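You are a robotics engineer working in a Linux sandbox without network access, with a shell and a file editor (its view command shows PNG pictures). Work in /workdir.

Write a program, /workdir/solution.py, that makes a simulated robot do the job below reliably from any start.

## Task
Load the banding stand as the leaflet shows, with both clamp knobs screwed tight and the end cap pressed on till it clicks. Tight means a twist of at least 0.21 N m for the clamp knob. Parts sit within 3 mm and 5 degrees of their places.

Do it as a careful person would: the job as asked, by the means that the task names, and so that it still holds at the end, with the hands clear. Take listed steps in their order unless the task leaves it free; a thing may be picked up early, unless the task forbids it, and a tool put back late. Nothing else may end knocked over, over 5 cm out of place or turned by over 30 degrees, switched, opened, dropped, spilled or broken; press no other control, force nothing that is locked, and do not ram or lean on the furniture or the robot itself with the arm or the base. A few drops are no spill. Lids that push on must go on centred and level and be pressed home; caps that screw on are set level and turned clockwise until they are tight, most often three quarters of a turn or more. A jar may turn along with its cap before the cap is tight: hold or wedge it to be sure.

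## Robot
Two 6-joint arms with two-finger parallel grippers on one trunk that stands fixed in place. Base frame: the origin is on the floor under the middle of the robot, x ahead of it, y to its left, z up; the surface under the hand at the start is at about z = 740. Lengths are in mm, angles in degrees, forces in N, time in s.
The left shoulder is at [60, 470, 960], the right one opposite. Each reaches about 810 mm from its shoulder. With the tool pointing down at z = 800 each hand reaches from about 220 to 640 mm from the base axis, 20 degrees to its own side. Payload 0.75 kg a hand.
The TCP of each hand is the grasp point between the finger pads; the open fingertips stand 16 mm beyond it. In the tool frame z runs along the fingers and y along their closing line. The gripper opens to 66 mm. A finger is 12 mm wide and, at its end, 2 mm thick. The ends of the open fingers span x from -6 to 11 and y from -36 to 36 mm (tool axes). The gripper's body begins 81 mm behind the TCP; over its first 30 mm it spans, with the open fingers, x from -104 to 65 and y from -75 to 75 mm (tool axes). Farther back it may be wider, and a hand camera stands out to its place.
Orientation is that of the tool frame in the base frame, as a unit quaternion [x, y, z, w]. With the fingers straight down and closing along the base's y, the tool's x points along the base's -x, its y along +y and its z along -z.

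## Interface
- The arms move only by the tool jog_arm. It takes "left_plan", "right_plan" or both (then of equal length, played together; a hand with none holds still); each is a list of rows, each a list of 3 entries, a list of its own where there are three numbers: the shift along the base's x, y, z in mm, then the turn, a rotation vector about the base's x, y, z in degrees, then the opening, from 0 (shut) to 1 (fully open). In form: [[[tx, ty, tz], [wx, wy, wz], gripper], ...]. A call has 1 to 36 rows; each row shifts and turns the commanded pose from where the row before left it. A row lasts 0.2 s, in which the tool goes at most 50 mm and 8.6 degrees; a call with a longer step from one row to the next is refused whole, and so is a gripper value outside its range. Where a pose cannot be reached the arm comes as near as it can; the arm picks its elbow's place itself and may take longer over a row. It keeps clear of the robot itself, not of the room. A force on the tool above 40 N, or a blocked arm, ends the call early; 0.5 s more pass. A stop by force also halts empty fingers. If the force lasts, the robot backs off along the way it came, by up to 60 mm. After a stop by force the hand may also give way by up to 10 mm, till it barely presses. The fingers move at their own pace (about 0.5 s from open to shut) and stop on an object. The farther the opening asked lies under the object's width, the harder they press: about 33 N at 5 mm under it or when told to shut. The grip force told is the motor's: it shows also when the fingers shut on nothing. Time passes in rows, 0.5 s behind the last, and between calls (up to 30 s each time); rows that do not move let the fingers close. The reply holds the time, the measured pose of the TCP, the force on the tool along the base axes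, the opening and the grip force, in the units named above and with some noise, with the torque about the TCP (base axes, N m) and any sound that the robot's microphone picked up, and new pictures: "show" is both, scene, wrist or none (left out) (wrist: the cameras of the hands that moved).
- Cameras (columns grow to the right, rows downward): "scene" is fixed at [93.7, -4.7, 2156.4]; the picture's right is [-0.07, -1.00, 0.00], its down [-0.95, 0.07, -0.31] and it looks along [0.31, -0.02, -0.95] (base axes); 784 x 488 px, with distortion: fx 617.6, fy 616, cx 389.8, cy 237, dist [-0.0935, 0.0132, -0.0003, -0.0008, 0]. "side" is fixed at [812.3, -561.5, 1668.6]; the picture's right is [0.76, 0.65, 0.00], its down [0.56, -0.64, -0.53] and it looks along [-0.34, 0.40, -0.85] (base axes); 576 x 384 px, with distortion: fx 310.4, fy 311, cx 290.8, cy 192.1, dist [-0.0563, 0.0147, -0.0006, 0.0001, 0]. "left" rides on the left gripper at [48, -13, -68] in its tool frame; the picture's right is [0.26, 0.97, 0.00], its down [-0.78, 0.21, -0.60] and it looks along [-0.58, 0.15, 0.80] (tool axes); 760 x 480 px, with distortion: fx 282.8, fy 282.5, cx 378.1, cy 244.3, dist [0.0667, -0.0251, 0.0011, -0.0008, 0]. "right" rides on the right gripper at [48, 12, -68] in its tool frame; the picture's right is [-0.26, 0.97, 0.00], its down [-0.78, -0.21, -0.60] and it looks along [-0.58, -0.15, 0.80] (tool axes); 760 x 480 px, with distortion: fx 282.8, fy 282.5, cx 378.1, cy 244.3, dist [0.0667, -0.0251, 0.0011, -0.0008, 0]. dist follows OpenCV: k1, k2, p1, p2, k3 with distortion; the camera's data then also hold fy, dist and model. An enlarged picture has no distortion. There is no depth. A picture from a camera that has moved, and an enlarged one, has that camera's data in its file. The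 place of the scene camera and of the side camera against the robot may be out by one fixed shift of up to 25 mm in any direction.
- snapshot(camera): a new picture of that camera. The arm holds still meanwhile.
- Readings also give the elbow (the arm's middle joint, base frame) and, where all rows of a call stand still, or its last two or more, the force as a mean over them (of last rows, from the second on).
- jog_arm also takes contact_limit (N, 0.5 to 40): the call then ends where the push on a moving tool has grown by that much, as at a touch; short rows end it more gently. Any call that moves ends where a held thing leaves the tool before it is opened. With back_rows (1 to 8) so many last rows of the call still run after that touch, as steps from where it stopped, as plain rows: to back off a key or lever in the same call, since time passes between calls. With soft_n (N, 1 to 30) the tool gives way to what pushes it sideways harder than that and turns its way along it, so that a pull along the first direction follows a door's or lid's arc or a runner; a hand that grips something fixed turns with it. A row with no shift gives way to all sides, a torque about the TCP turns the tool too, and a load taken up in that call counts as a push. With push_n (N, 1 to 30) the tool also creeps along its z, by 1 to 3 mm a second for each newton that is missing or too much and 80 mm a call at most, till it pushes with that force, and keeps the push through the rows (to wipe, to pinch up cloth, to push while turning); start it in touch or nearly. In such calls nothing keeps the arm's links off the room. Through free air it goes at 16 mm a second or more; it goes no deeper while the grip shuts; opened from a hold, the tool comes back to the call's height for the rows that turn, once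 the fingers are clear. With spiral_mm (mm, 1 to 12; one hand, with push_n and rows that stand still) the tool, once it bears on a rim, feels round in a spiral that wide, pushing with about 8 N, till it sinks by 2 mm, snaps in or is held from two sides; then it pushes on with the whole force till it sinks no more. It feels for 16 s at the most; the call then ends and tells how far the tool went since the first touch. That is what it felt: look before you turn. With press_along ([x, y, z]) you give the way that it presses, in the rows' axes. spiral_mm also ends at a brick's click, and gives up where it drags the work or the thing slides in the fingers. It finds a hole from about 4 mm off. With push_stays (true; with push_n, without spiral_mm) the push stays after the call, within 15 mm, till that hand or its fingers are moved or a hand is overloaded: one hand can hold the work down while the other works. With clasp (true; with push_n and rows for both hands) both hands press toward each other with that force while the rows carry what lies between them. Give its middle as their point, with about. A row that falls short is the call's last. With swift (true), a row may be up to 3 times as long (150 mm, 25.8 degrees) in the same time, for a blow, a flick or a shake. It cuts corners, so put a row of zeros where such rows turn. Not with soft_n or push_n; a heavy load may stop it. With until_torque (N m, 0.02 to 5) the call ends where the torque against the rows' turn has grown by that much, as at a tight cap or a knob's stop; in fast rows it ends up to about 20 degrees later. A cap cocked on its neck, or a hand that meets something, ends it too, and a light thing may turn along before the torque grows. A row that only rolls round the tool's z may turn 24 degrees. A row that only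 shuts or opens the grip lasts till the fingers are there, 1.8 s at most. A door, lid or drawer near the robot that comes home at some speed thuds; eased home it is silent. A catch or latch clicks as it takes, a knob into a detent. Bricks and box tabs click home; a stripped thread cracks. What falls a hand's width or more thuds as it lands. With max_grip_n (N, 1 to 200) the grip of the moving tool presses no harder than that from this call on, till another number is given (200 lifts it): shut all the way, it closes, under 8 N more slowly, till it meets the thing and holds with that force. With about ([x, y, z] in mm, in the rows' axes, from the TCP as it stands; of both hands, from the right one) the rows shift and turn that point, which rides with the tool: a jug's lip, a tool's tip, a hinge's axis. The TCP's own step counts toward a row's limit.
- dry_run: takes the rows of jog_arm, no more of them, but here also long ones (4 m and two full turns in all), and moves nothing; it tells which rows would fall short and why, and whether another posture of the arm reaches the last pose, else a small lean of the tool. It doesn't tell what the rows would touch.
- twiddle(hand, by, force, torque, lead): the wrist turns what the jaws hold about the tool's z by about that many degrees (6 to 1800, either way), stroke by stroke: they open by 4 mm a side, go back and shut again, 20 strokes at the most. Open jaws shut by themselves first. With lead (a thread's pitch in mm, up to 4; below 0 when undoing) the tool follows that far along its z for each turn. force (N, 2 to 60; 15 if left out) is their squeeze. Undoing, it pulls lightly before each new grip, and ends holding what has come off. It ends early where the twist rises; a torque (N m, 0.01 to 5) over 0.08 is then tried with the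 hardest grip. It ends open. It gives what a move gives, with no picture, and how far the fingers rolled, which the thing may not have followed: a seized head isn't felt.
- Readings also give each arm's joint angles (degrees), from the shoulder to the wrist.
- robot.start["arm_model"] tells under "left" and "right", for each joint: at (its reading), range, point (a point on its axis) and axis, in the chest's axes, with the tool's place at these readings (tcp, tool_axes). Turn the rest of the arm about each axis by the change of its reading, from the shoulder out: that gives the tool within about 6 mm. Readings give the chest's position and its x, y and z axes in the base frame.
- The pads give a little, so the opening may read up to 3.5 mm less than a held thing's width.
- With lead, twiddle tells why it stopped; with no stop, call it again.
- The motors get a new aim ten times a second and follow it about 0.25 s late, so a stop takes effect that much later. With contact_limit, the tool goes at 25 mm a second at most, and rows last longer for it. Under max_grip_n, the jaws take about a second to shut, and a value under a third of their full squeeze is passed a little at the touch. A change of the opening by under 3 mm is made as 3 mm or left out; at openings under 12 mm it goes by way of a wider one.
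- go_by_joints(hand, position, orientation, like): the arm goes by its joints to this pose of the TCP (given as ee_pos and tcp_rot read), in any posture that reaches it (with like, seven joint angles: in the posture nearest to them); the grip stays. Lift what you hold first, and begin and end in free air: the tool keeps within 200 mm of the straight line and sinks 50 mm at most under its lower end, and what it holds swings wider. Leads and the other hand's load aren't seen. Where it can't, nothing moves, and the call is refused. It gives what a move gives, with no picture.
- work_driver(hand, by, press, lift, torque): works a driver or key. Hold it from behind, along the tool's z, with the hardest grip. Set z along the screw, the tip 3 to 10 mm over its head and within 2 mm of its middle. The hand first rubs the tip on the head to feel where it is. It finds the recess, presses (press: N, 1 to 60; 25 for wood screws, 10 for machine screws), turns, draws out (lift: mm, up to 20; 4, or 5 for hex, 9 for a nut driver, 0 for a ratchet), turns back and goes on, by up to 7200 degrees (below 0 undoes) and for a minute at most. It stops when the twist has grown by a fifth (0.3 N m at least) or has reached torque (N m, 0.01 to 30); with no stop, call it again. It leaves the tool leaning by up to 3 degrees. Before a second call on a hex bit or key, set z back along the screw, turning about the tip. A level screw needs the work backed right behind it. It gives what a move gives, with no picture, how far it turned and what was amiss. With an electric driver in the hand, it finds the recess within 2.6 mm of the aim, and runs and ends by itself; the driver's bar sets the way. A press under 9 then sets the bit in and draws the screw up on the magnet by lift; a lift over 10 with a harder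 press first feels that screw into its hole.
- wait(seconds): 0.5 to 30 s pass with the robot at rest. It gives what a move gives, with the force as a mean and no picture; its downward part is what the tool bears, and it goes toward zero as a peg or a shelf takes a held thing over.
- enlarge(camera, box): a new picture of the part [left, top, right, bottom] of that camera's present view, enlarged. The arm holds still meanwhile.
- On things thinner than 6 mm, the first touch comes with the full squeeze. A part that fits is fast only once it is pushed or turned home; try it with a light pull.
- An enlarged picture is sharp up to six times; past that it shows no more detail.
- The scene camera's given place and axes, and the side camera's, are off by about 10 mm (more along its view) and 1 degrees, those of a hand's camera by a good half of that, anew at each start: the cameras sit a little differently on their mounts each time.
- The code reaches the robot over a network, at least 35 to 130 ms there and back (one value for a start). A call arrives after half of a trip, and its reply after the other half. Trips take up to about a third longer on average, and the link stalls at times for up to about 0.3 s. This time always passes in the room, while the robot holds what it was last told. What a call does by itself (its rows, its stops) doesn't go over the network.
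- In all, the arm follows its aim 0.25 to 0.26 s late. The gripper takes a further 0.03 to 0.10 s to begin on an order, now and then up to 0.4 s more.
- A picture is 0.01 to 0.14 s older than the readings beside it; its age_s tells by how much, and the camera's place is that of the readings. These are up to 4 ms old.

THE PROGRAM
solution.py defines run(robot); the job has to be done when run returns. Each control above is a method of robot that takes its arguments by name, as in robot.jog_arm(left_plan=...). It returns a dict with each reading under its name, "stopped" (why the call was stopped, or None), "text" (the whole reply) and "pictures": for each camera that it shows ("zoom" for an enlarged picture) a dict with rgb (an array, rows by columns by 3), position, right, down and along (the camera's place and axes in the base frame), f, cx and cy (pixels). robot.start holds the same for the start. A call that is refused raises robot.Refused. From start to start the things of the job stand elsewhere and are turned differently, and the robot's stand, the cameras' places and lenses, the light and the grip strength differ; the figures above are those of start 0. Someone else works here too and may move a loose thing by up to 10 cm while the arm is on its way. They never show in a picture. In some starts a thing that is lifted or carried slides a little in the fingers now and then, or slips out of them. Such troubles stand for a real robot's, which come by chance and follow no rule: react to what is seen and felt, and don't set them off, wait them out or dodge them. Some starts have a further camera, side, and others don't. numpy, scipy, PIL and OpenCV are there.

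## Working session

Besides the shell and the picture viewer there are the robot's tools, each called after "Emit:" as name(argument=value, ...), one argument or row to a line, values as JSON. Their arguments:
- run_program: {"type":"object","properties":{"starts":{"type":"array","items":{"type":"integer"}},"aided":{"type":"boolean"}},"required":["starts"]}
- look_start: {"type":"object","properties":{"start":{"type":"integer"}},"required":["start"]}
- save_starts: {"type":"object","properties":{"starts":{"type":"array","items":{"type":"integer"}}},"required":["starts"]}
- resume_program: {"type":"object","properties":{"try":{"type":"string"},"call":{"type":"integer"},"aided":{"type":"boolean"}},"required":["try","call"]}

Start 0 reads:
t: 0.0
left_ee_pos: [351.3, 2.0, 954.6]
left_tcp_rot: [0.003, 1.0, 0.009, -0.004]
left_contact_force: [1.7, -0.3, 0.4]
left_wrist_torque: [0.0, 0.03, 0.01]
left_width: 66.1
left_finger_force: 0.1
left_joint angles: [58.1, 45.6, 0.0, 39.2, -0.1, 96.3, 57.8]
left_elbow: [195.0, 253.0, 1127.1]
right_ee_pos: [386.4, -275.1, 977.5]
right_tcp_rot: [-0.001, 1.0, -0.004, -0.006]
right_contact_force: [-0.3, 0.7, 0.7]
right_wrist_torque: [0.03, 0.02, 0.01]
right_width: 66.1
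right_finger_force: 0.0
right_joint angles: [30.9, 6.4, 0.0, 98.0, 0.0, 76.5, 30.7]
right_elbow: [139.0, -423.1, 1252.0]
chest position: [0.1, 0.1, 959.8]
chest axes: [[1.0, 0.0, 0.0], [0.0, 1.0, 0.0], [0.0, 0.0, 1.0]]
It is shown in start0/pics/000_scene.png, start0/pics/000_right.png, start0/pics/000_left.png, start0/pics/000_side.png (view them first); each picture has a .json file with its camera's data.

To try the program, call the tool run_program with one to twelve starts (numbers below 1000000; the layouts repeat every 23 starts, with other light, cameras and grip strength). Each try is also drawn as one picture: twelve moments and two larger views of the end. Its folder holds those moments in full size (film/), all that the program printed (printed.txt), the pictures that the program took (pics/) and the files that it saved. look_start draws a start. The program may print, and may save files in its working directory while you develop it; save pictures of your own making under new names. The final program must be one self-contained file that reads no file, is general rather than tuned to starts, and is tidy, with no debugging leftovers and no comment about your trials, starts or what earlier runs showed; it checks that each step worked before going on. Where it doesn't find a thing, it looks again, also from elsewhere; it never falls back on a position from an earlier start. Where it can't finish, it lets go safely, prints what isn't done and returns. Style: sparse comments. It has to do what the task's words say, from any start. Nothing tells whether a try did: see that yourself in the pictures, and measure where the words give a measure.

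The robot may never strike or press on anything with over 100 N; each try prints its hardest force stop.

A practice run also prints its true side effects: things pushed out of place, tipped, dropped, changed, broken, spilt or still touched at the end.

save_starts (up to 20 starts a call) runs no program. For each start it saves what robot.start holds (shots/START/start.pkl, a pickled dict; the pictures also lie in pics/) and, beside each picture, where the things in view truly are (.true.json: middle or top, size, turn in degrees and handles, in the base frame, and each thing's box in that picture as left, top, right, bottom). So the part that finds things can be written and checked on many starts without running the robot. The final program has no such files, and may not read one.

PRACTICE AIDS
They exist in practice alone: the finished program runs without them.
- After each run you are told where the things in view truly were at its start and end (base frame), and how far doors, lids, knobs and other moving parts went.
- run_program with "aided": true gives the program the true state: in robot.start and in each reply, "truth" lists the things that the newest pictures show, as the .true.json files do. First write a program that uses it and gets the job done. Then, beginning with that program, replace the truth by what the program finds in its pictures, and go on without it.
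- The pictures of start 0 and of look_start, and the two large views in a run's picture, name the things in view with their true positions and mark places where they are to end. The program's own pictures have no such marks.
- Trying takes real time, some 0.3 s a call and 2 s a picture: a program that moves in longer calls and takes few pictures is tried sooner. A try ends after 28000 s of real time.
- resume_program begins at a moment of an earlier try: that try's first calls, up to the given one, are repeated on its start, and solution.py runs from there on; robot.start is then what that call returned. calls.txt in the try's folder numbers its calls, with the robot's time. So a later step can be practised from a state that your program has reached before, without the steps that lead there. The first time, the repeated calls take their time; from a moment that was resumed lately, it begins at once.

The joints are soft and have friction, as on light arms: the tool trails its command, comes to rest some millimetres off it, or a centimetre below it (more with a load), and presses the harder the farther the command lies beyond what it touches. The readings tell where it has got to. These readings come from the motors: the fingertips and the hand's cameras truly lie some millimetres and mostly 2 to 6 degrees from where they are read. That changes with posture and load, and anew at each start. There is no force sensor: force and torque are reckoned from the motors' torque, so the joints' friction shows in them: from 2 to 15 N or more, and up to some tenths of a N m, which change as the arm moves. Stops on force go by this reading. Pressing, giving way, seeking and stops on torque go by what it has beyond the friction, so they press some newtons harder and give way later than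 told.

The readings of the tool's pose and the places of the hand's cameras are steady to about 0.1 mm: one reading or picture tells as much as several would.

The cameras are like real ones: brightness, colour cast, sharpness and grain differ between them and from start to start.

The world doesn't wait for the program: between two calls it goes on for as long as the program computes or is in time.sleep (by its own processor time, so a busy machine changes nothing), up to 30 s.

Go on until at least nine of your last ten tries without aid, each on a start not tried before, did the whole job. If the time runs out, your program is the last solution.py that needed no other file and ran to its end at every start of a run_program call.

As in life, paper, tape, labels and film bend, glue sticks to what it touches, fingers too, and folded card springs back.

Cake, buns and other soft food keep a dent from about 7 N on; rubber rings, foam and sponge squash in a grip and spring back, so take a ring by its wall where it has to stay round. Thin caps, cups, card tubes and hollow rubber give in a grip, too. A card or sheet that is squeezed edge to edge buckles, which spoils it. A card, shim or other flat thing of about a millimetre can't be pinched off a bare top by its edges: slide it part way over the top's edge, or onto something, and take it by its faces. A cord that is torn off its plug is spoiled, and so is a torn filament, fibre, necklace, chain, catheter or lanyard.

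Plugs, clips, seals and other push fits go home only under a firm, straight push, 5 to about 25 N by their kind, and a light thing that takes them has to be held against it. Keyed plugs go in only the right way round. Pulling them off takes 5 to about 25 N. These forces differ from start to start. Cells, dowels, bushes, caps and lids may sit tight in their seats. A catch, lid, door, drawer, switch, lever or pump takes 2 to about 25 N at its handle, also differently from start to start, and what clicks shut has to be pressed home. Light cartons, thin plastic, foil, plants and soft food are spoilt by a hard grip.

```bash
cd /workdir; ls -laR . | head -60; cat start0/pics/*.json | head -150; nproc; free -g
```

```text
.:
total 16
drwxr-xr-x  4 agent agent 4096 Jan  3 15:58 .
drwxr-xr-x 22 root  root  4096 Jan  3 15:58 ..
drwxr-xr-x  2 agent agent 4096 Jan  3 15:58 pics
drwxr-xr-x  3 agent agent 4096 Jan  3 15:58 start0

./pics:
total 8
drwxr-xr-x 2 agent agent 4096 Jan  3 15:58 .
drwxr-xr-x 4 agent agent 4096 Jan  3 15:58 ..

./start0:
total 12
drwxr-xr-x 3 agent agent 4096 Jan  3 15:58 .
drwxr-xr-x 4 agent agent 4096 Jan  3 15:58 ..
drwxr-xr-x 2 agent agent 4096 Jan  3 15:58 pics

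./start0/pics:
total 1584
drwxr-xr-x 2 agent agent   4096 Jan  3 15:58 .
drwxr-xr-x 3 agent agent   4096 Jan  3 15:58 ..
-rw-r--r-- 1 agent agent    274 Jan  1  1970 000_left.json
-rw-r--r-- 1 agent agent 431427 Jan  1  1970 000_left.png
-rw-r--r-- 1 agent agent    273 Jan  1  1970 000_right.json
-rw-r--r-- 1 agent agent 394827 Jan  1  1970 000_right.png
-rw-r--r-- 1 agent agent    273 Jan  1  1970 000_scene.json
-rw-r--r-- 1 agent agent 435028 Jan  1  1970 000_scene.png
-rw-r--r-- 1 agent agent    275 Jan  1  1970 000_side.json
-rw-r--r-- 1 agent agent 324218 Jan  1  1970 000_side.png
{"position": [303.7, -11.0, 1021.8], "right": [-0.2519, 0.9676, 0.0197], "down": [0.781, 0.1912, 0.5945], "along": [0.5715, 0.1652, -0.8038], "f": 282.8, "cx": 378.1, "cy": 244.3, "fy": 282.5, "dist": [0.0667, -0.0251, 0.0011, -0.0008, 0], "model": "radial", "age_s": 0.023}{"position": [340.1, -262.1, 1047.1], "right": [0.2538, 0.9673, -0.0086], "down": [0.7822, -0.2, 0.59], "along": [0.5689, -0.1565, -0.8074], "f": 282.8, "cx": 378.1, "cy": 244.3, "fy": 282.5, "dist": [0.0667, -0.0251, 0.0011, -0.0008, 0], "model": "radial", "age_s": 0.034}{"position": [93.7, -4.7, 2156.4], "right": [-0.0691, -0.9976, 0.0], "down": [-0.9484, 0.0657, -0.31], "along": [0.3093, -0.0214, -0.9507], "f": 617.6, "cx": 389.8, "cy": 237.0, "fy": 616.0, "dist": [-0.0935, 0.0132, -0.0003, -0.0008, 0], "model": "radial", "age_s": 0.059}{"position": [812.3, -561.5, 1668.6], "right": [0.7573, 0.6531, 0.0], "down": [0.5556, -0.6443, -0.5255], "along": [-0.3432, 0.3979, -0.8508], "f": 310.4, "cx": 290.8, "cy": 192.1, "fy": 311.0, "dist": [-0.0563, 0.0147, -0.0006, 0.0001, 0], "model": "radial", "age_s": 0.067}2
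               total        used        free      shared  buff/cache   available
Mem:               3           0           3           0           0           3
Swap:              0           0           0
```

View /workdir/start0/pics/000_scene.png

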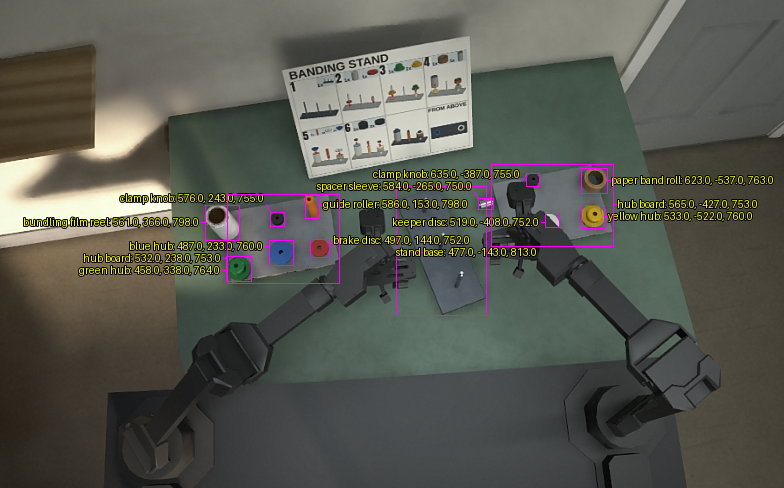

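View /workdir/start0/pics/000_right.png

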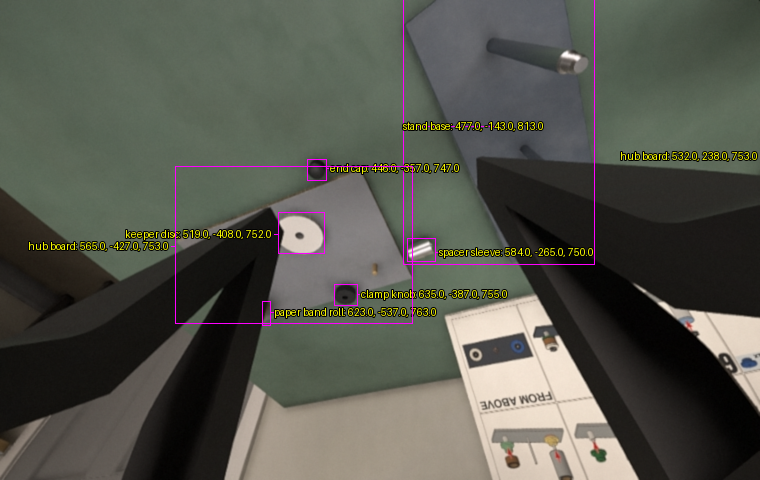

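View /workdir/start0/pics/000_left.png

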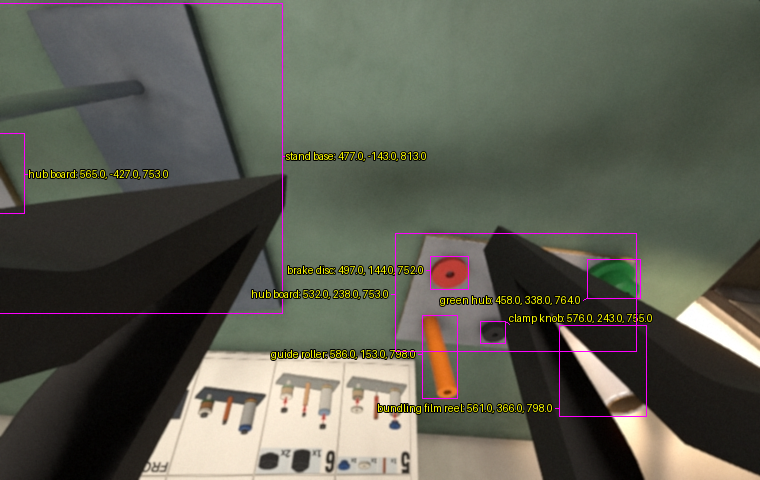

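View /workdir/start0/pics/000_side.png

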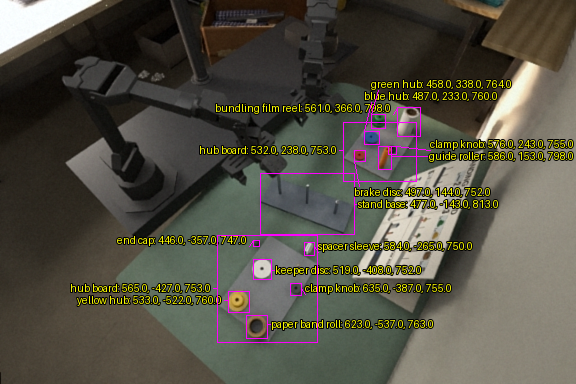

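Emit:
save_starts(
  starts=[0,1,2,3,4,5,6,7,8,9,10,11],
)

```text
shots/0: start.pkl, pics/000_scene.true.json, pics/000_right.true.json, pics/000_left.true.json, pics/000_side.true.json
shots/1: start.pkl, pics/000_scene.true.json, pics/000_right.true.json, pics/000_left.true.json, pics/000_side.true.json
shots/2: start.pkl, pics/000_scene.true.json, pics/000_right.true.json, pics/000_left.true.json, pics/000_side.true.json
shots/3: start.pkl, pics/000_scene.true.json, pics/000_right.true.json, pics/000_left.true.json, pics/000_side.true.json
shots/4: start.pkl, pics/000_scene.true.json, pics/000_right.true.json, pics/000_left.true.json, pics/000_side.true.json
shots/5: start.pkl, pics/000_scene.true.json, pics/000_right.true.json, pics/000_left.true.json, pics/000_side.true.json
shots/6: start.pkl, pics/000_scene.true.json, pics/000_right.true.json, pics/000_left.true.json, pics/000_side.true.json
shots/7: start.pkl, pics/000_scene.true.json, pics/000_right.true.json, pics/000_left.true.json, pics/000_side.true.json
shots/8: start.pkl, pics/000_scene.true.json, pics/000_right.true.json, pics/000_left.true.json, pics/000_side.true.json
shots/9: start.pkl, pics/000_scene.true.json, pics/000_right.true.json, pics/000_left.true.json, pics/000_side.true.json
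shots/10: start.pkl, pics/000_scene.true.json, pics/000_right.true.json, pics/000_left.true.json, pics/000_side.true.json
shots/11: start.pkl, pics/000_scene.true.json, pics/000_right.true.json, pics/000_left.true.json, pics/000_side.true.json
```

```bash
cd /workdir; cat > solution.py <<'E'
import numpy as np, pickle
from PIL import Image
def run(robot):
    s = robot.start
    print(s.keys())
    print(s['text'])
    print(s['arm_model'])
    print(s.get('truth'))
    r = robot.enlarge(camera="scene", box=[275,30,485,185])
    print(r['text'])
    print({k:v for k,v in r['pictures']['zoom'].items() if k!='rgb'}, r['pictures']['zoom']['rgb'].shape)
    r = robot.enlarge(camera="scene", box=[280,55,400,130])
    r = robot.enlarge(camera="scene", box=[365,40,485,115])
    r = robot.enlarge(camera="scene", box=[290,105,410,180])
    r = robot.enlarge(camera="scene", box=[365,90,485,165])
E
```

```text
(no output)
```

Emit:
run_program(
  starts=[0],
  aided=true,
)

```text
start 0: the program ran to its end; ended at 0 s after 5 calls; force stops 0; side effects: none; picture: runs/002_start0/film.png
truly, at the start (base frame, mm): stand base middle [477.0, -143.0, 813.0], turned 17.0 degrees; brake disc middle [497.0, 144.0, 752.0], turned -84.0 degrees; yellow hub middle [533.0, -522.0, 760.0], turned -82.0 degrees; bundling film reel middle [561.0, 366.0, 798.0], turned -160.0 degrees; blue hub middle [487.0, 233.0, 760.0], turned -84.0 degrees; guide roller middle [586.0, 153.0, 798.0], turned -84.0 degrees; spacer sleeve middle [584.0, -265.0, 750.0], turned -166.0 degrees; green hub middle [458.0, 338.0, 764.0], turned 151.0 degrees; paper band roll middle [623.0, -537.0, 763.0], turned -103.0 degrees; keeper disc middle [519.0, -408.0, 752.0], turned 29.0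 degrees; clamp knob middle [576.0, 243.0, 755.0], turned 96.0 degrees; clamp knob middle [635.0, -387.0, 755.0], turned 9.0 degrees; end cap middle [446.0, -357.0, 747.0], turned -162.0 degrees; hub board middle [565.0, -427.0, 753.0], turned -82.0 degrees; hub board middle [532.0, 238.0, 753.0], turned -84.0 degrees
truly, at the end (base frame, mm): stand base middle [477.0, -143.0, 813.0], turned 17.0 degrees; brake disc middle [497.0, 144.0, 752.0], turned -84.0 degrees; yellow hub middle [533.0, -522.0, 760.0], turned -82.0 degrees; bundling film reel middle [561.0, 366.0, 798.0], turned -160.0 degrees; blue hub middle [487.0, 233.0, 760.0], turned -84.0 degrees; guide roller middle [586.0, 153.0, 798.0], turned -84.0 degrees; spacer sleeve middle [584.0, -265.0, 750.0], turned -166.0 degrees; green hub middle [458.0, 338.0, 764.0], turned 151.0 degrees; paper band roll middle [623.0, -537.0, 763.0], turned -103.0 degrees; keeper disc middle [519.0, -408.0, 752.0], turned 29.0 degrees; clamp knob middle [576.0, 243.0, 755.0], turned 96.0 degrees; clamp knob middle [635.0, -387.0, 755.0], turned 9.0 degrees; end cap middle [446.0, -357.0, 747.0], turned -162.0 degrees; hub board middle [565.0, -427.0, 753.0], turned -82.0 degrees; hub board middle [532.0, 238.0, 753.0], turned -84.0 degrees
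999, -0.002, 0.0115], [-0.0021, 1.0, -0.0081], [-0.0115, -0.0081, -0.9999]]}}
[{'name': 'stand base', 'centre': [477.0, -143.0, 813.0], 'size': [300.0, 110.0, 146.0], 'yaw': 17.0, 'tilt': 0, 'foot_top_z': [740.0, 885.0]}, {'name': 'brake disc', 'centre': [497.0, 144.0, 752.0], 'size': [44.0, 44.0, 8.0], 'yaw': -84.0, 'tilt': 0, 'foot_top_z': [748.0, 756.0]}, {'name': 'yellow hub', 'centre': [533.0, -522.0, 760.0], 'size': [58.0, 58.0, 24.0], 'yaw': -82.0, 'tilt': 0, 'foot_top_z': [748.0, 772.0]}, {'name': 'bundling film reel', 'centre': [561.0, 366.0, 798.0], 'size': [56.0, 56.0, 100.0], 'yaw': -160.0, 'tilt': 0, 'foot_top_z': [748.0, 848.0]}, {'name': 'blue hub', 'centre': [487.0, 233.0, 760.0], 'size': [58.0, 58.0, 24.0], 'yaw': -84.0, 'tilt': 0, 'foot_top_z': [748.0, 772.0]}, {'name': 'guide roller', 'centre': [586.0, 153.0, 798.0], 'size': [22.0, 22.0, 100.0], 'yaw': -84.0, 'tilt': 0, 'foot_top_z': [748.0, 848.0]}, {'name': 'spacer sleeve', 'centre': [584.0, -265.0, 750.0], 'size': [22.0, 22.0, 30.0], 'yaw': -166.0, 'tilt': 90, 'foot_top_z': [736.0, 765.0]}, {'name': 'green hub', 'centre': [458.0, 338.0, 764.0], 'size': [58.0, 58.0, 32.0], 'yaw': 151.0, 'tilt': 0, 'foot_top_z': [748.0, 780.0]}, {'name': 'paper band roll', 'centre': [623.0, -537.0, 763.0], 'size': [56.0, 56.0, 30.0], 'yaw': -103.0, 'tilt': 0, 'foot_top_z': [748.0, 778.0]}, {'name': 'keeper disc', 'centre': [519.0, -408.0, 752.0], 'size': [58.0, 58.0, 8.0], 'yaw': 29.0, 'tilt': 0, 'foot_top_z': [748.0, 756.0]}, {'name': 'clamp knob', 'centre': [576.0, 243.0, 755.0], 'size': [32.0, 32.0, 15.0], 'yaw': 96.0, 'tilt': 0, 'foot_top_z': [748.0, 763.0]}, {'name': 'clamp knob', 'centre': [635.0, -387.0, 755.0], 'size': [32.0, 32.0, 15.0], 'yaw': 9.0, 'tilt': 0, 'foot_top_z': [748.0, 763.0]}, {'name': 'end cap',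 'centre': [446.0, -357.0, 747.0], 'size': [18.0, 18.0, 15.0], 'yaw': -162.0, 'tilt': 0, 'foot_top_z': [740.0, 755.0]}, {'name': 'hub board', 'centre': [565.0, -427.0, 753.0], 'size': [260.0, 180.0, 26.0], 'yaw': -82.0, 'tilt': 0, 'foot_top_z': [740.0, 766.0]}, {'name': 'hub board', 'centre': [532.0, 238.0, 753.0], 'size': [260.0, 180.0, 26.0], 'yaw': -84.0, 'tilt': 0, 'foot_top_z': [740.0, 766.0]}]
3.09 times; it has an f, cx and cy of its own
{'position': array([  93.7,   -4.7, 2156.4]), 'right': array([-0.0691, -0.9976,  0.    ]), 'down': array([-0.9484,  0.0657, -0.31  ]), 'along': array([ 0.3093, -0.0214, -0.9507]), 'f': 1907.5, 'cx': 422.3, 'cy': 649.4, 'age_s': 0.072} (488, 784, 3)
```

```bash
cd /workdir; ls -R runs/002_start0; head -c 5000 runs/002_start0/printed.txt; cat runs/002_start0/calls.txt; cat shots/1/pics/000_scene.true.json | head -c 1500
```

```text
runs/002_start0:
calls.txt
film
film.png
pics
printed.txt
solution.py

runs/002_start0/film:
00_0s.png
01_0s.png
02_0s.png
03_0s.png
04_0s.png
05_0s.png
06_0s.png
07_0s.png
08_0s.png
09_0s.png
10_0s.png
11_0s.png

runs/002_start0/pics:
000_left.json
000_left.png
000_right.json
000_right.png
000_scene.json
000_scene.png
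000_side.json
000_side.png
001_zoom.json
001_zoom.png
002_zoom.json
002_zoom.png
003_zoom.json
003_zoom.png
004_zoom.json
004_zoom.png
005_zoom.json
005_zoom.png
dict_keys(['stopped', 'text', 't', 'left_ee_pos', 'left_tcp_rot', 'left_contact_force', 'left_wrist_torque', 'left_width', 'left_finger_force', 'left_joint angles', 'left_elbow', 'right_ee_pos', 'right_tcp_rot', 'right_contact_force', 'right_wrist_torque', 'right_width', 'right_finger_force', 'right_joint angles', 'right_elbow', 'chest position', 'chest axes', 'truth', 'pictures', 'arm_model'])
t: 0.0
left_ee_pos: [351.3, 2.0, 954.6]
left_tcp_rot: [0.003, 1.0, 0.009, -0.004]
left_contact_force: [1.7, -0.3, 0.4]
left_wrist_torque: [0.0, 0.03, 0.01]
left_width: 66.1
left_finger_force: 0.1
left_joint angles: [58.1, 45.6, 0.0, 39.2, -0.1, 96.3, 57.8]
left_elbow: [195.0, 253.0, 1127.1]
right_ee_pos: [386.4, -275.1, 977.5]
right_tcp_rot: [-0.001, 1.0, -0.004, -0.006]
right_contact_force: [-0.3, 0.7, 0.7]
right_wrist_torque: [0.03, 0.02, 0.01]
right_width: 66.1
right_finger_force: 0.0
right_joint angles: [30.9, 6.4, 0.0, 98.0, 0.0, 76.5, 30.7]
right_elbow: [139.0, -423.1, 1252.0]
chest position: [0.1, 0.1, 959.8]
chest axes: [[1.0, 0.0, 0.0], [0.0, 1.0, 0.0], [0.0, 0.0, 1.0]]
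{'left': {'at': [58.12, 45.63, 0.0, 39.2, -0.06, 96.25, 57.8], 'range': [[-175.0, 175.0], [-104.0, 70.0], [0.0, 0.0], [2.0, 178.0], [-175.0, 175.0], [-105.0, 126.0], [-175.0, 175.0]], 'point': [[60.0, 470.0, -48.0], [60.0, 470.0, 0.0], [60.0, 470.0, 0.0], [195.3, 252.5, 167.2], [300.5, 83.4, 185.2], [353.1, -1.2, 194.2], [352.1, 0.6, 89.5]], 'axis': [[0.0, 0.0, -1.0], [0.8491, 0.5282, 0.0], [0.0, 0.0, 0.0], [0.8491, 0.5282, 0.0], [-0.5261, 0.8457, -0.09], [0.8491, 0.5283, 0.001], [0.0092, -0.0167, 0.9998]], 'slides': [False, False, False, False, False, False, False], 'tcp': [351.3, 2.2, -5.5], 'tool_axes': [[-1.0, 0.0045, 0.0085], [0.0046, 0.9999, 0.0167], [-0.0084, 0.0167, -0.9998]]}, 'right': {'at': [30.88, 6.37, 0.0, 97.99, -0.04, 76.48, 30.72], 'range': [[-175.0, 175.0], [-104.0, 70.0], [0.0, 0.0], [2.0, 178.0], [-175.0, 175.0], [-105.0, 126.0], [-175.0, 175.0]], 'point': [[60.0, -470.0, -48.1], [60.0, -470.0, 0.0], [60.0, -470.0, 0.0], [139.4, -422.5, 291.5], [305.7, -323.1, 241.9], [388.8, -273.4, 217.1], [387.5, -274.2, 112.4]], 'axis': [[0.0, 0.0, 1.0], [-0.5132, 0.8583, 0.0], [0.0, 0.0, 0.0], [-0.5132, 0.8583, 0.0], [0.8314, 0.4972, -0.248], [-0.5134, 0.8582, -0.0006], [-0.0122, -0.0081, -0.9999]], 'slides': [False, False, False, False, False, False, False], 'tcp': [386.4, -275.0, 17.4], 'tool_axes': [[-0.9999, -0.002, 0.0115], [-0.0021, 1.0, -0.0081], [-0.0115, -0.0081, -0.9999]]}}
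[{'name': 'stand base', 'centre': [477.0, -143.0, 813.0], 'size': [300.0, 110.0, 146.0], 'yaw': 17.0, 'tilt': 0, 'foot_top_z': [740.0, 885.0]}, {'name': 'brake disc', 'centre': [497.0, 144.0, 752.0], 'size': [44.0, 44.0, 8.0], 'yaw': -84.0, 'tilt': 0, 'foot_top_z': [748.0, 756.0]}, {'name': 'yellow hub', 'centre': [533.0, -522.0, 760.0], 'size': [58.0, 58.0, 24.0], 'yaw': -82.0, 'tilt': 0, 'foot_top_z': [748.0, 772.0]}, {'name': 'bundling film reel', 'centre': [561.0, 366.0, 798.0], 'size': [56.0, 56.0, 100.0], 'yaw': -160.0, 'tilt': 0, 'foot_top_z': [748.0, 848.0]}, {'name': 'blue hub', 'centre': [487.0, 233.0, 760.0], 'size': [58.0, 58.0, 24.0], 'yaw': -84.0, 'tilt': 0, 'foot_top_z': [748.0, 772.0]}, {'name': 'guide roller', 'centre': [586.0, 153.0, 798.0], 'size': [22.0, 22.0, 100.0], 'yaw': -84.0, 'tilt': 0, 'foot_top_z': [748.0, 848.0]}, {'name': 'spacer sleeve', 'centre': [584.0, -265.0, 750.0], 'size': [22.0, 22.0, 30.0], 'yaw': -166.0, 'tilt': 90, 'foot_top_z': [736.0, 765.0]}, {'name': 'green hub', 'centre': [458.0, 338.0, 764.0], 'size': [58.0, 58.0, 32.0], 'yaw': 151.0, 'tilt': 0, 'foot_top_z': [748.0, 780.0]}, {'name': 'paper band roll', 'centre': [623.0, -537.0, 763.0], 'size': [56.0, 56.0, 30.0], 'yaw': -103.0, 'tilt': 0, 'foot_top_z': [748.0, 778.0]}, {'name': 'keeper disc', 'centre': [519.0, -408.0, 752.0], 'size': [58.0, 58.0, 8.0], 'yaw': 29.0, 'tilt': 0, 'foot_top_z': [748.0, 756.0]}, {'name': 'clamp knob', 'centre': [576.0, 243.0, 755.0], 'size': [32.0, 32.0, 15.0], 'yaw': 96.0, 'tilt': 0, 'foot_top_z': [748.0, 763.0]}, {'name': 'clamp knob', 'centre': [635.0, -387.0, 755.0], 'size': [32.0, 32.0, 15.0], 'yaw': 9.0, 'tilt': 0, 'foot_top_z': [748.0, 763.0]}, {'name': 'end cap', 'centre': [446.0, -357.0, 747.0], 'size': [18.0, 18.0, 15.0], 'yaw': -162.0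, 'tilt': 0, 'foot_top_z': [740.0, 755.0]}, {'name': 'hub board', 'centre': [565.0, -427.0, 753.0], 'size': [260.0, 180.0, 26.0], 'yaw': -82.0, 'tilt': 0, 'foot_top_z': [740.0, 766.0]}, {'name': 'hub board', 'centre': [532.0, 238.0, 753.0], 'size': [260.0, 180.0, 26.0], 'yaw': -84.0, 'tilt': 0, 'foot_top_z': [740.0, 766.0]}]
3.09 times; it has an f, cx and cy of its own
{'position': array([  93.7,   -4.7, 2156.4]), 'right': array([-0.0691, -0.9976,  0.    ]), 'down': array([-0.9484,  0.0657, -0.31  ]), 'along': array([ 0.3093, -0.0214, -0.9507]), 'f': 1907.5, 'cx': 422.3, 'cy': 649.4, 'age_s': 0.072} (488, 784, 3)
1 0.1 s enlarge
2 0.1 s enlarge
3 0.2 s enlarge
4 0.3 s enlarge
5 0.4 s enlarge
{"time_s": 0.0, "things": [{"name": "stand base", "centre": [516.0, -26.0, 813.0], "size": [300.0, 110.0, 146.0], "yaw": -93.0, "tilt": 0, "foot_top_z": [740.0, 885.0], "box": [308, 204, 441, 275]}, {"name": "brake disc", "centre": [474.0, 207.0, 752.0], "size": [44.0, 44.0, 8.0], "yaw": -93.0, "tilt": 0, "foot_top_z": [748.0, 756.0], "box": [275, 275, 294, 294]}, {"name": "yellow hub", "centre": [533.0, -388.0, 760.0], "size": [58.0, 58.0, 24.0], "yaw": 61.0, "tilt": 0, "foot_top_z": [748.0, 772.0], "box": [499, 178, 523, 200]}, {"name": "bundling film reel", "centre": [640.0, 365.0, 795.0], "size": [56.0, 56.0, 100.0], "yaw": -165.0, "tilt": 12, "foot_top_z": [738.0, 851.0], "box": [179, 213, 216, 257]}, {"name": "blue hub", "centre": [479.0, 297.0, 760.0], "size": [58.0, 58.0, 24.0], "yaw": -93.0, "tilt": 0, "foot_top_z": [748.0, 772.0], "box": [232, 280, 258, 305]}, {"name": "guide roller", "centre": [564.0, 202.0, 798.0], "size": [22.0, 22.0, 100.0], "yaw": -93.0, "tilt": 0, "foot_top_z": [748.0, 848.0], "box": [264, 230, 282, 254]}, {"name": "spacer sleeve", "centre": [447.0,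 -214.0, 763.0], "size": [22.0, 22.0, 30.0], "yaw": -78.0, "tilt": 0, "foot_top_z": [748.0, 778.0], "box": [454, 233, 464, 246]}, {"name": "green hub", "centre": [464.0, 404.0, 764.0], "size": [58.0, 58.0, 32.0], "yaw": -33.0, "tilt": 0, "foot_top_z": [748.0, 780.0], "box": [190, 302, 216, 327]}, {"name": "paper band roll", "centre": [551.0, -253.0, 763.0], "size": [56.0, 56.0, 30.0], "yaw": -150.0,
```

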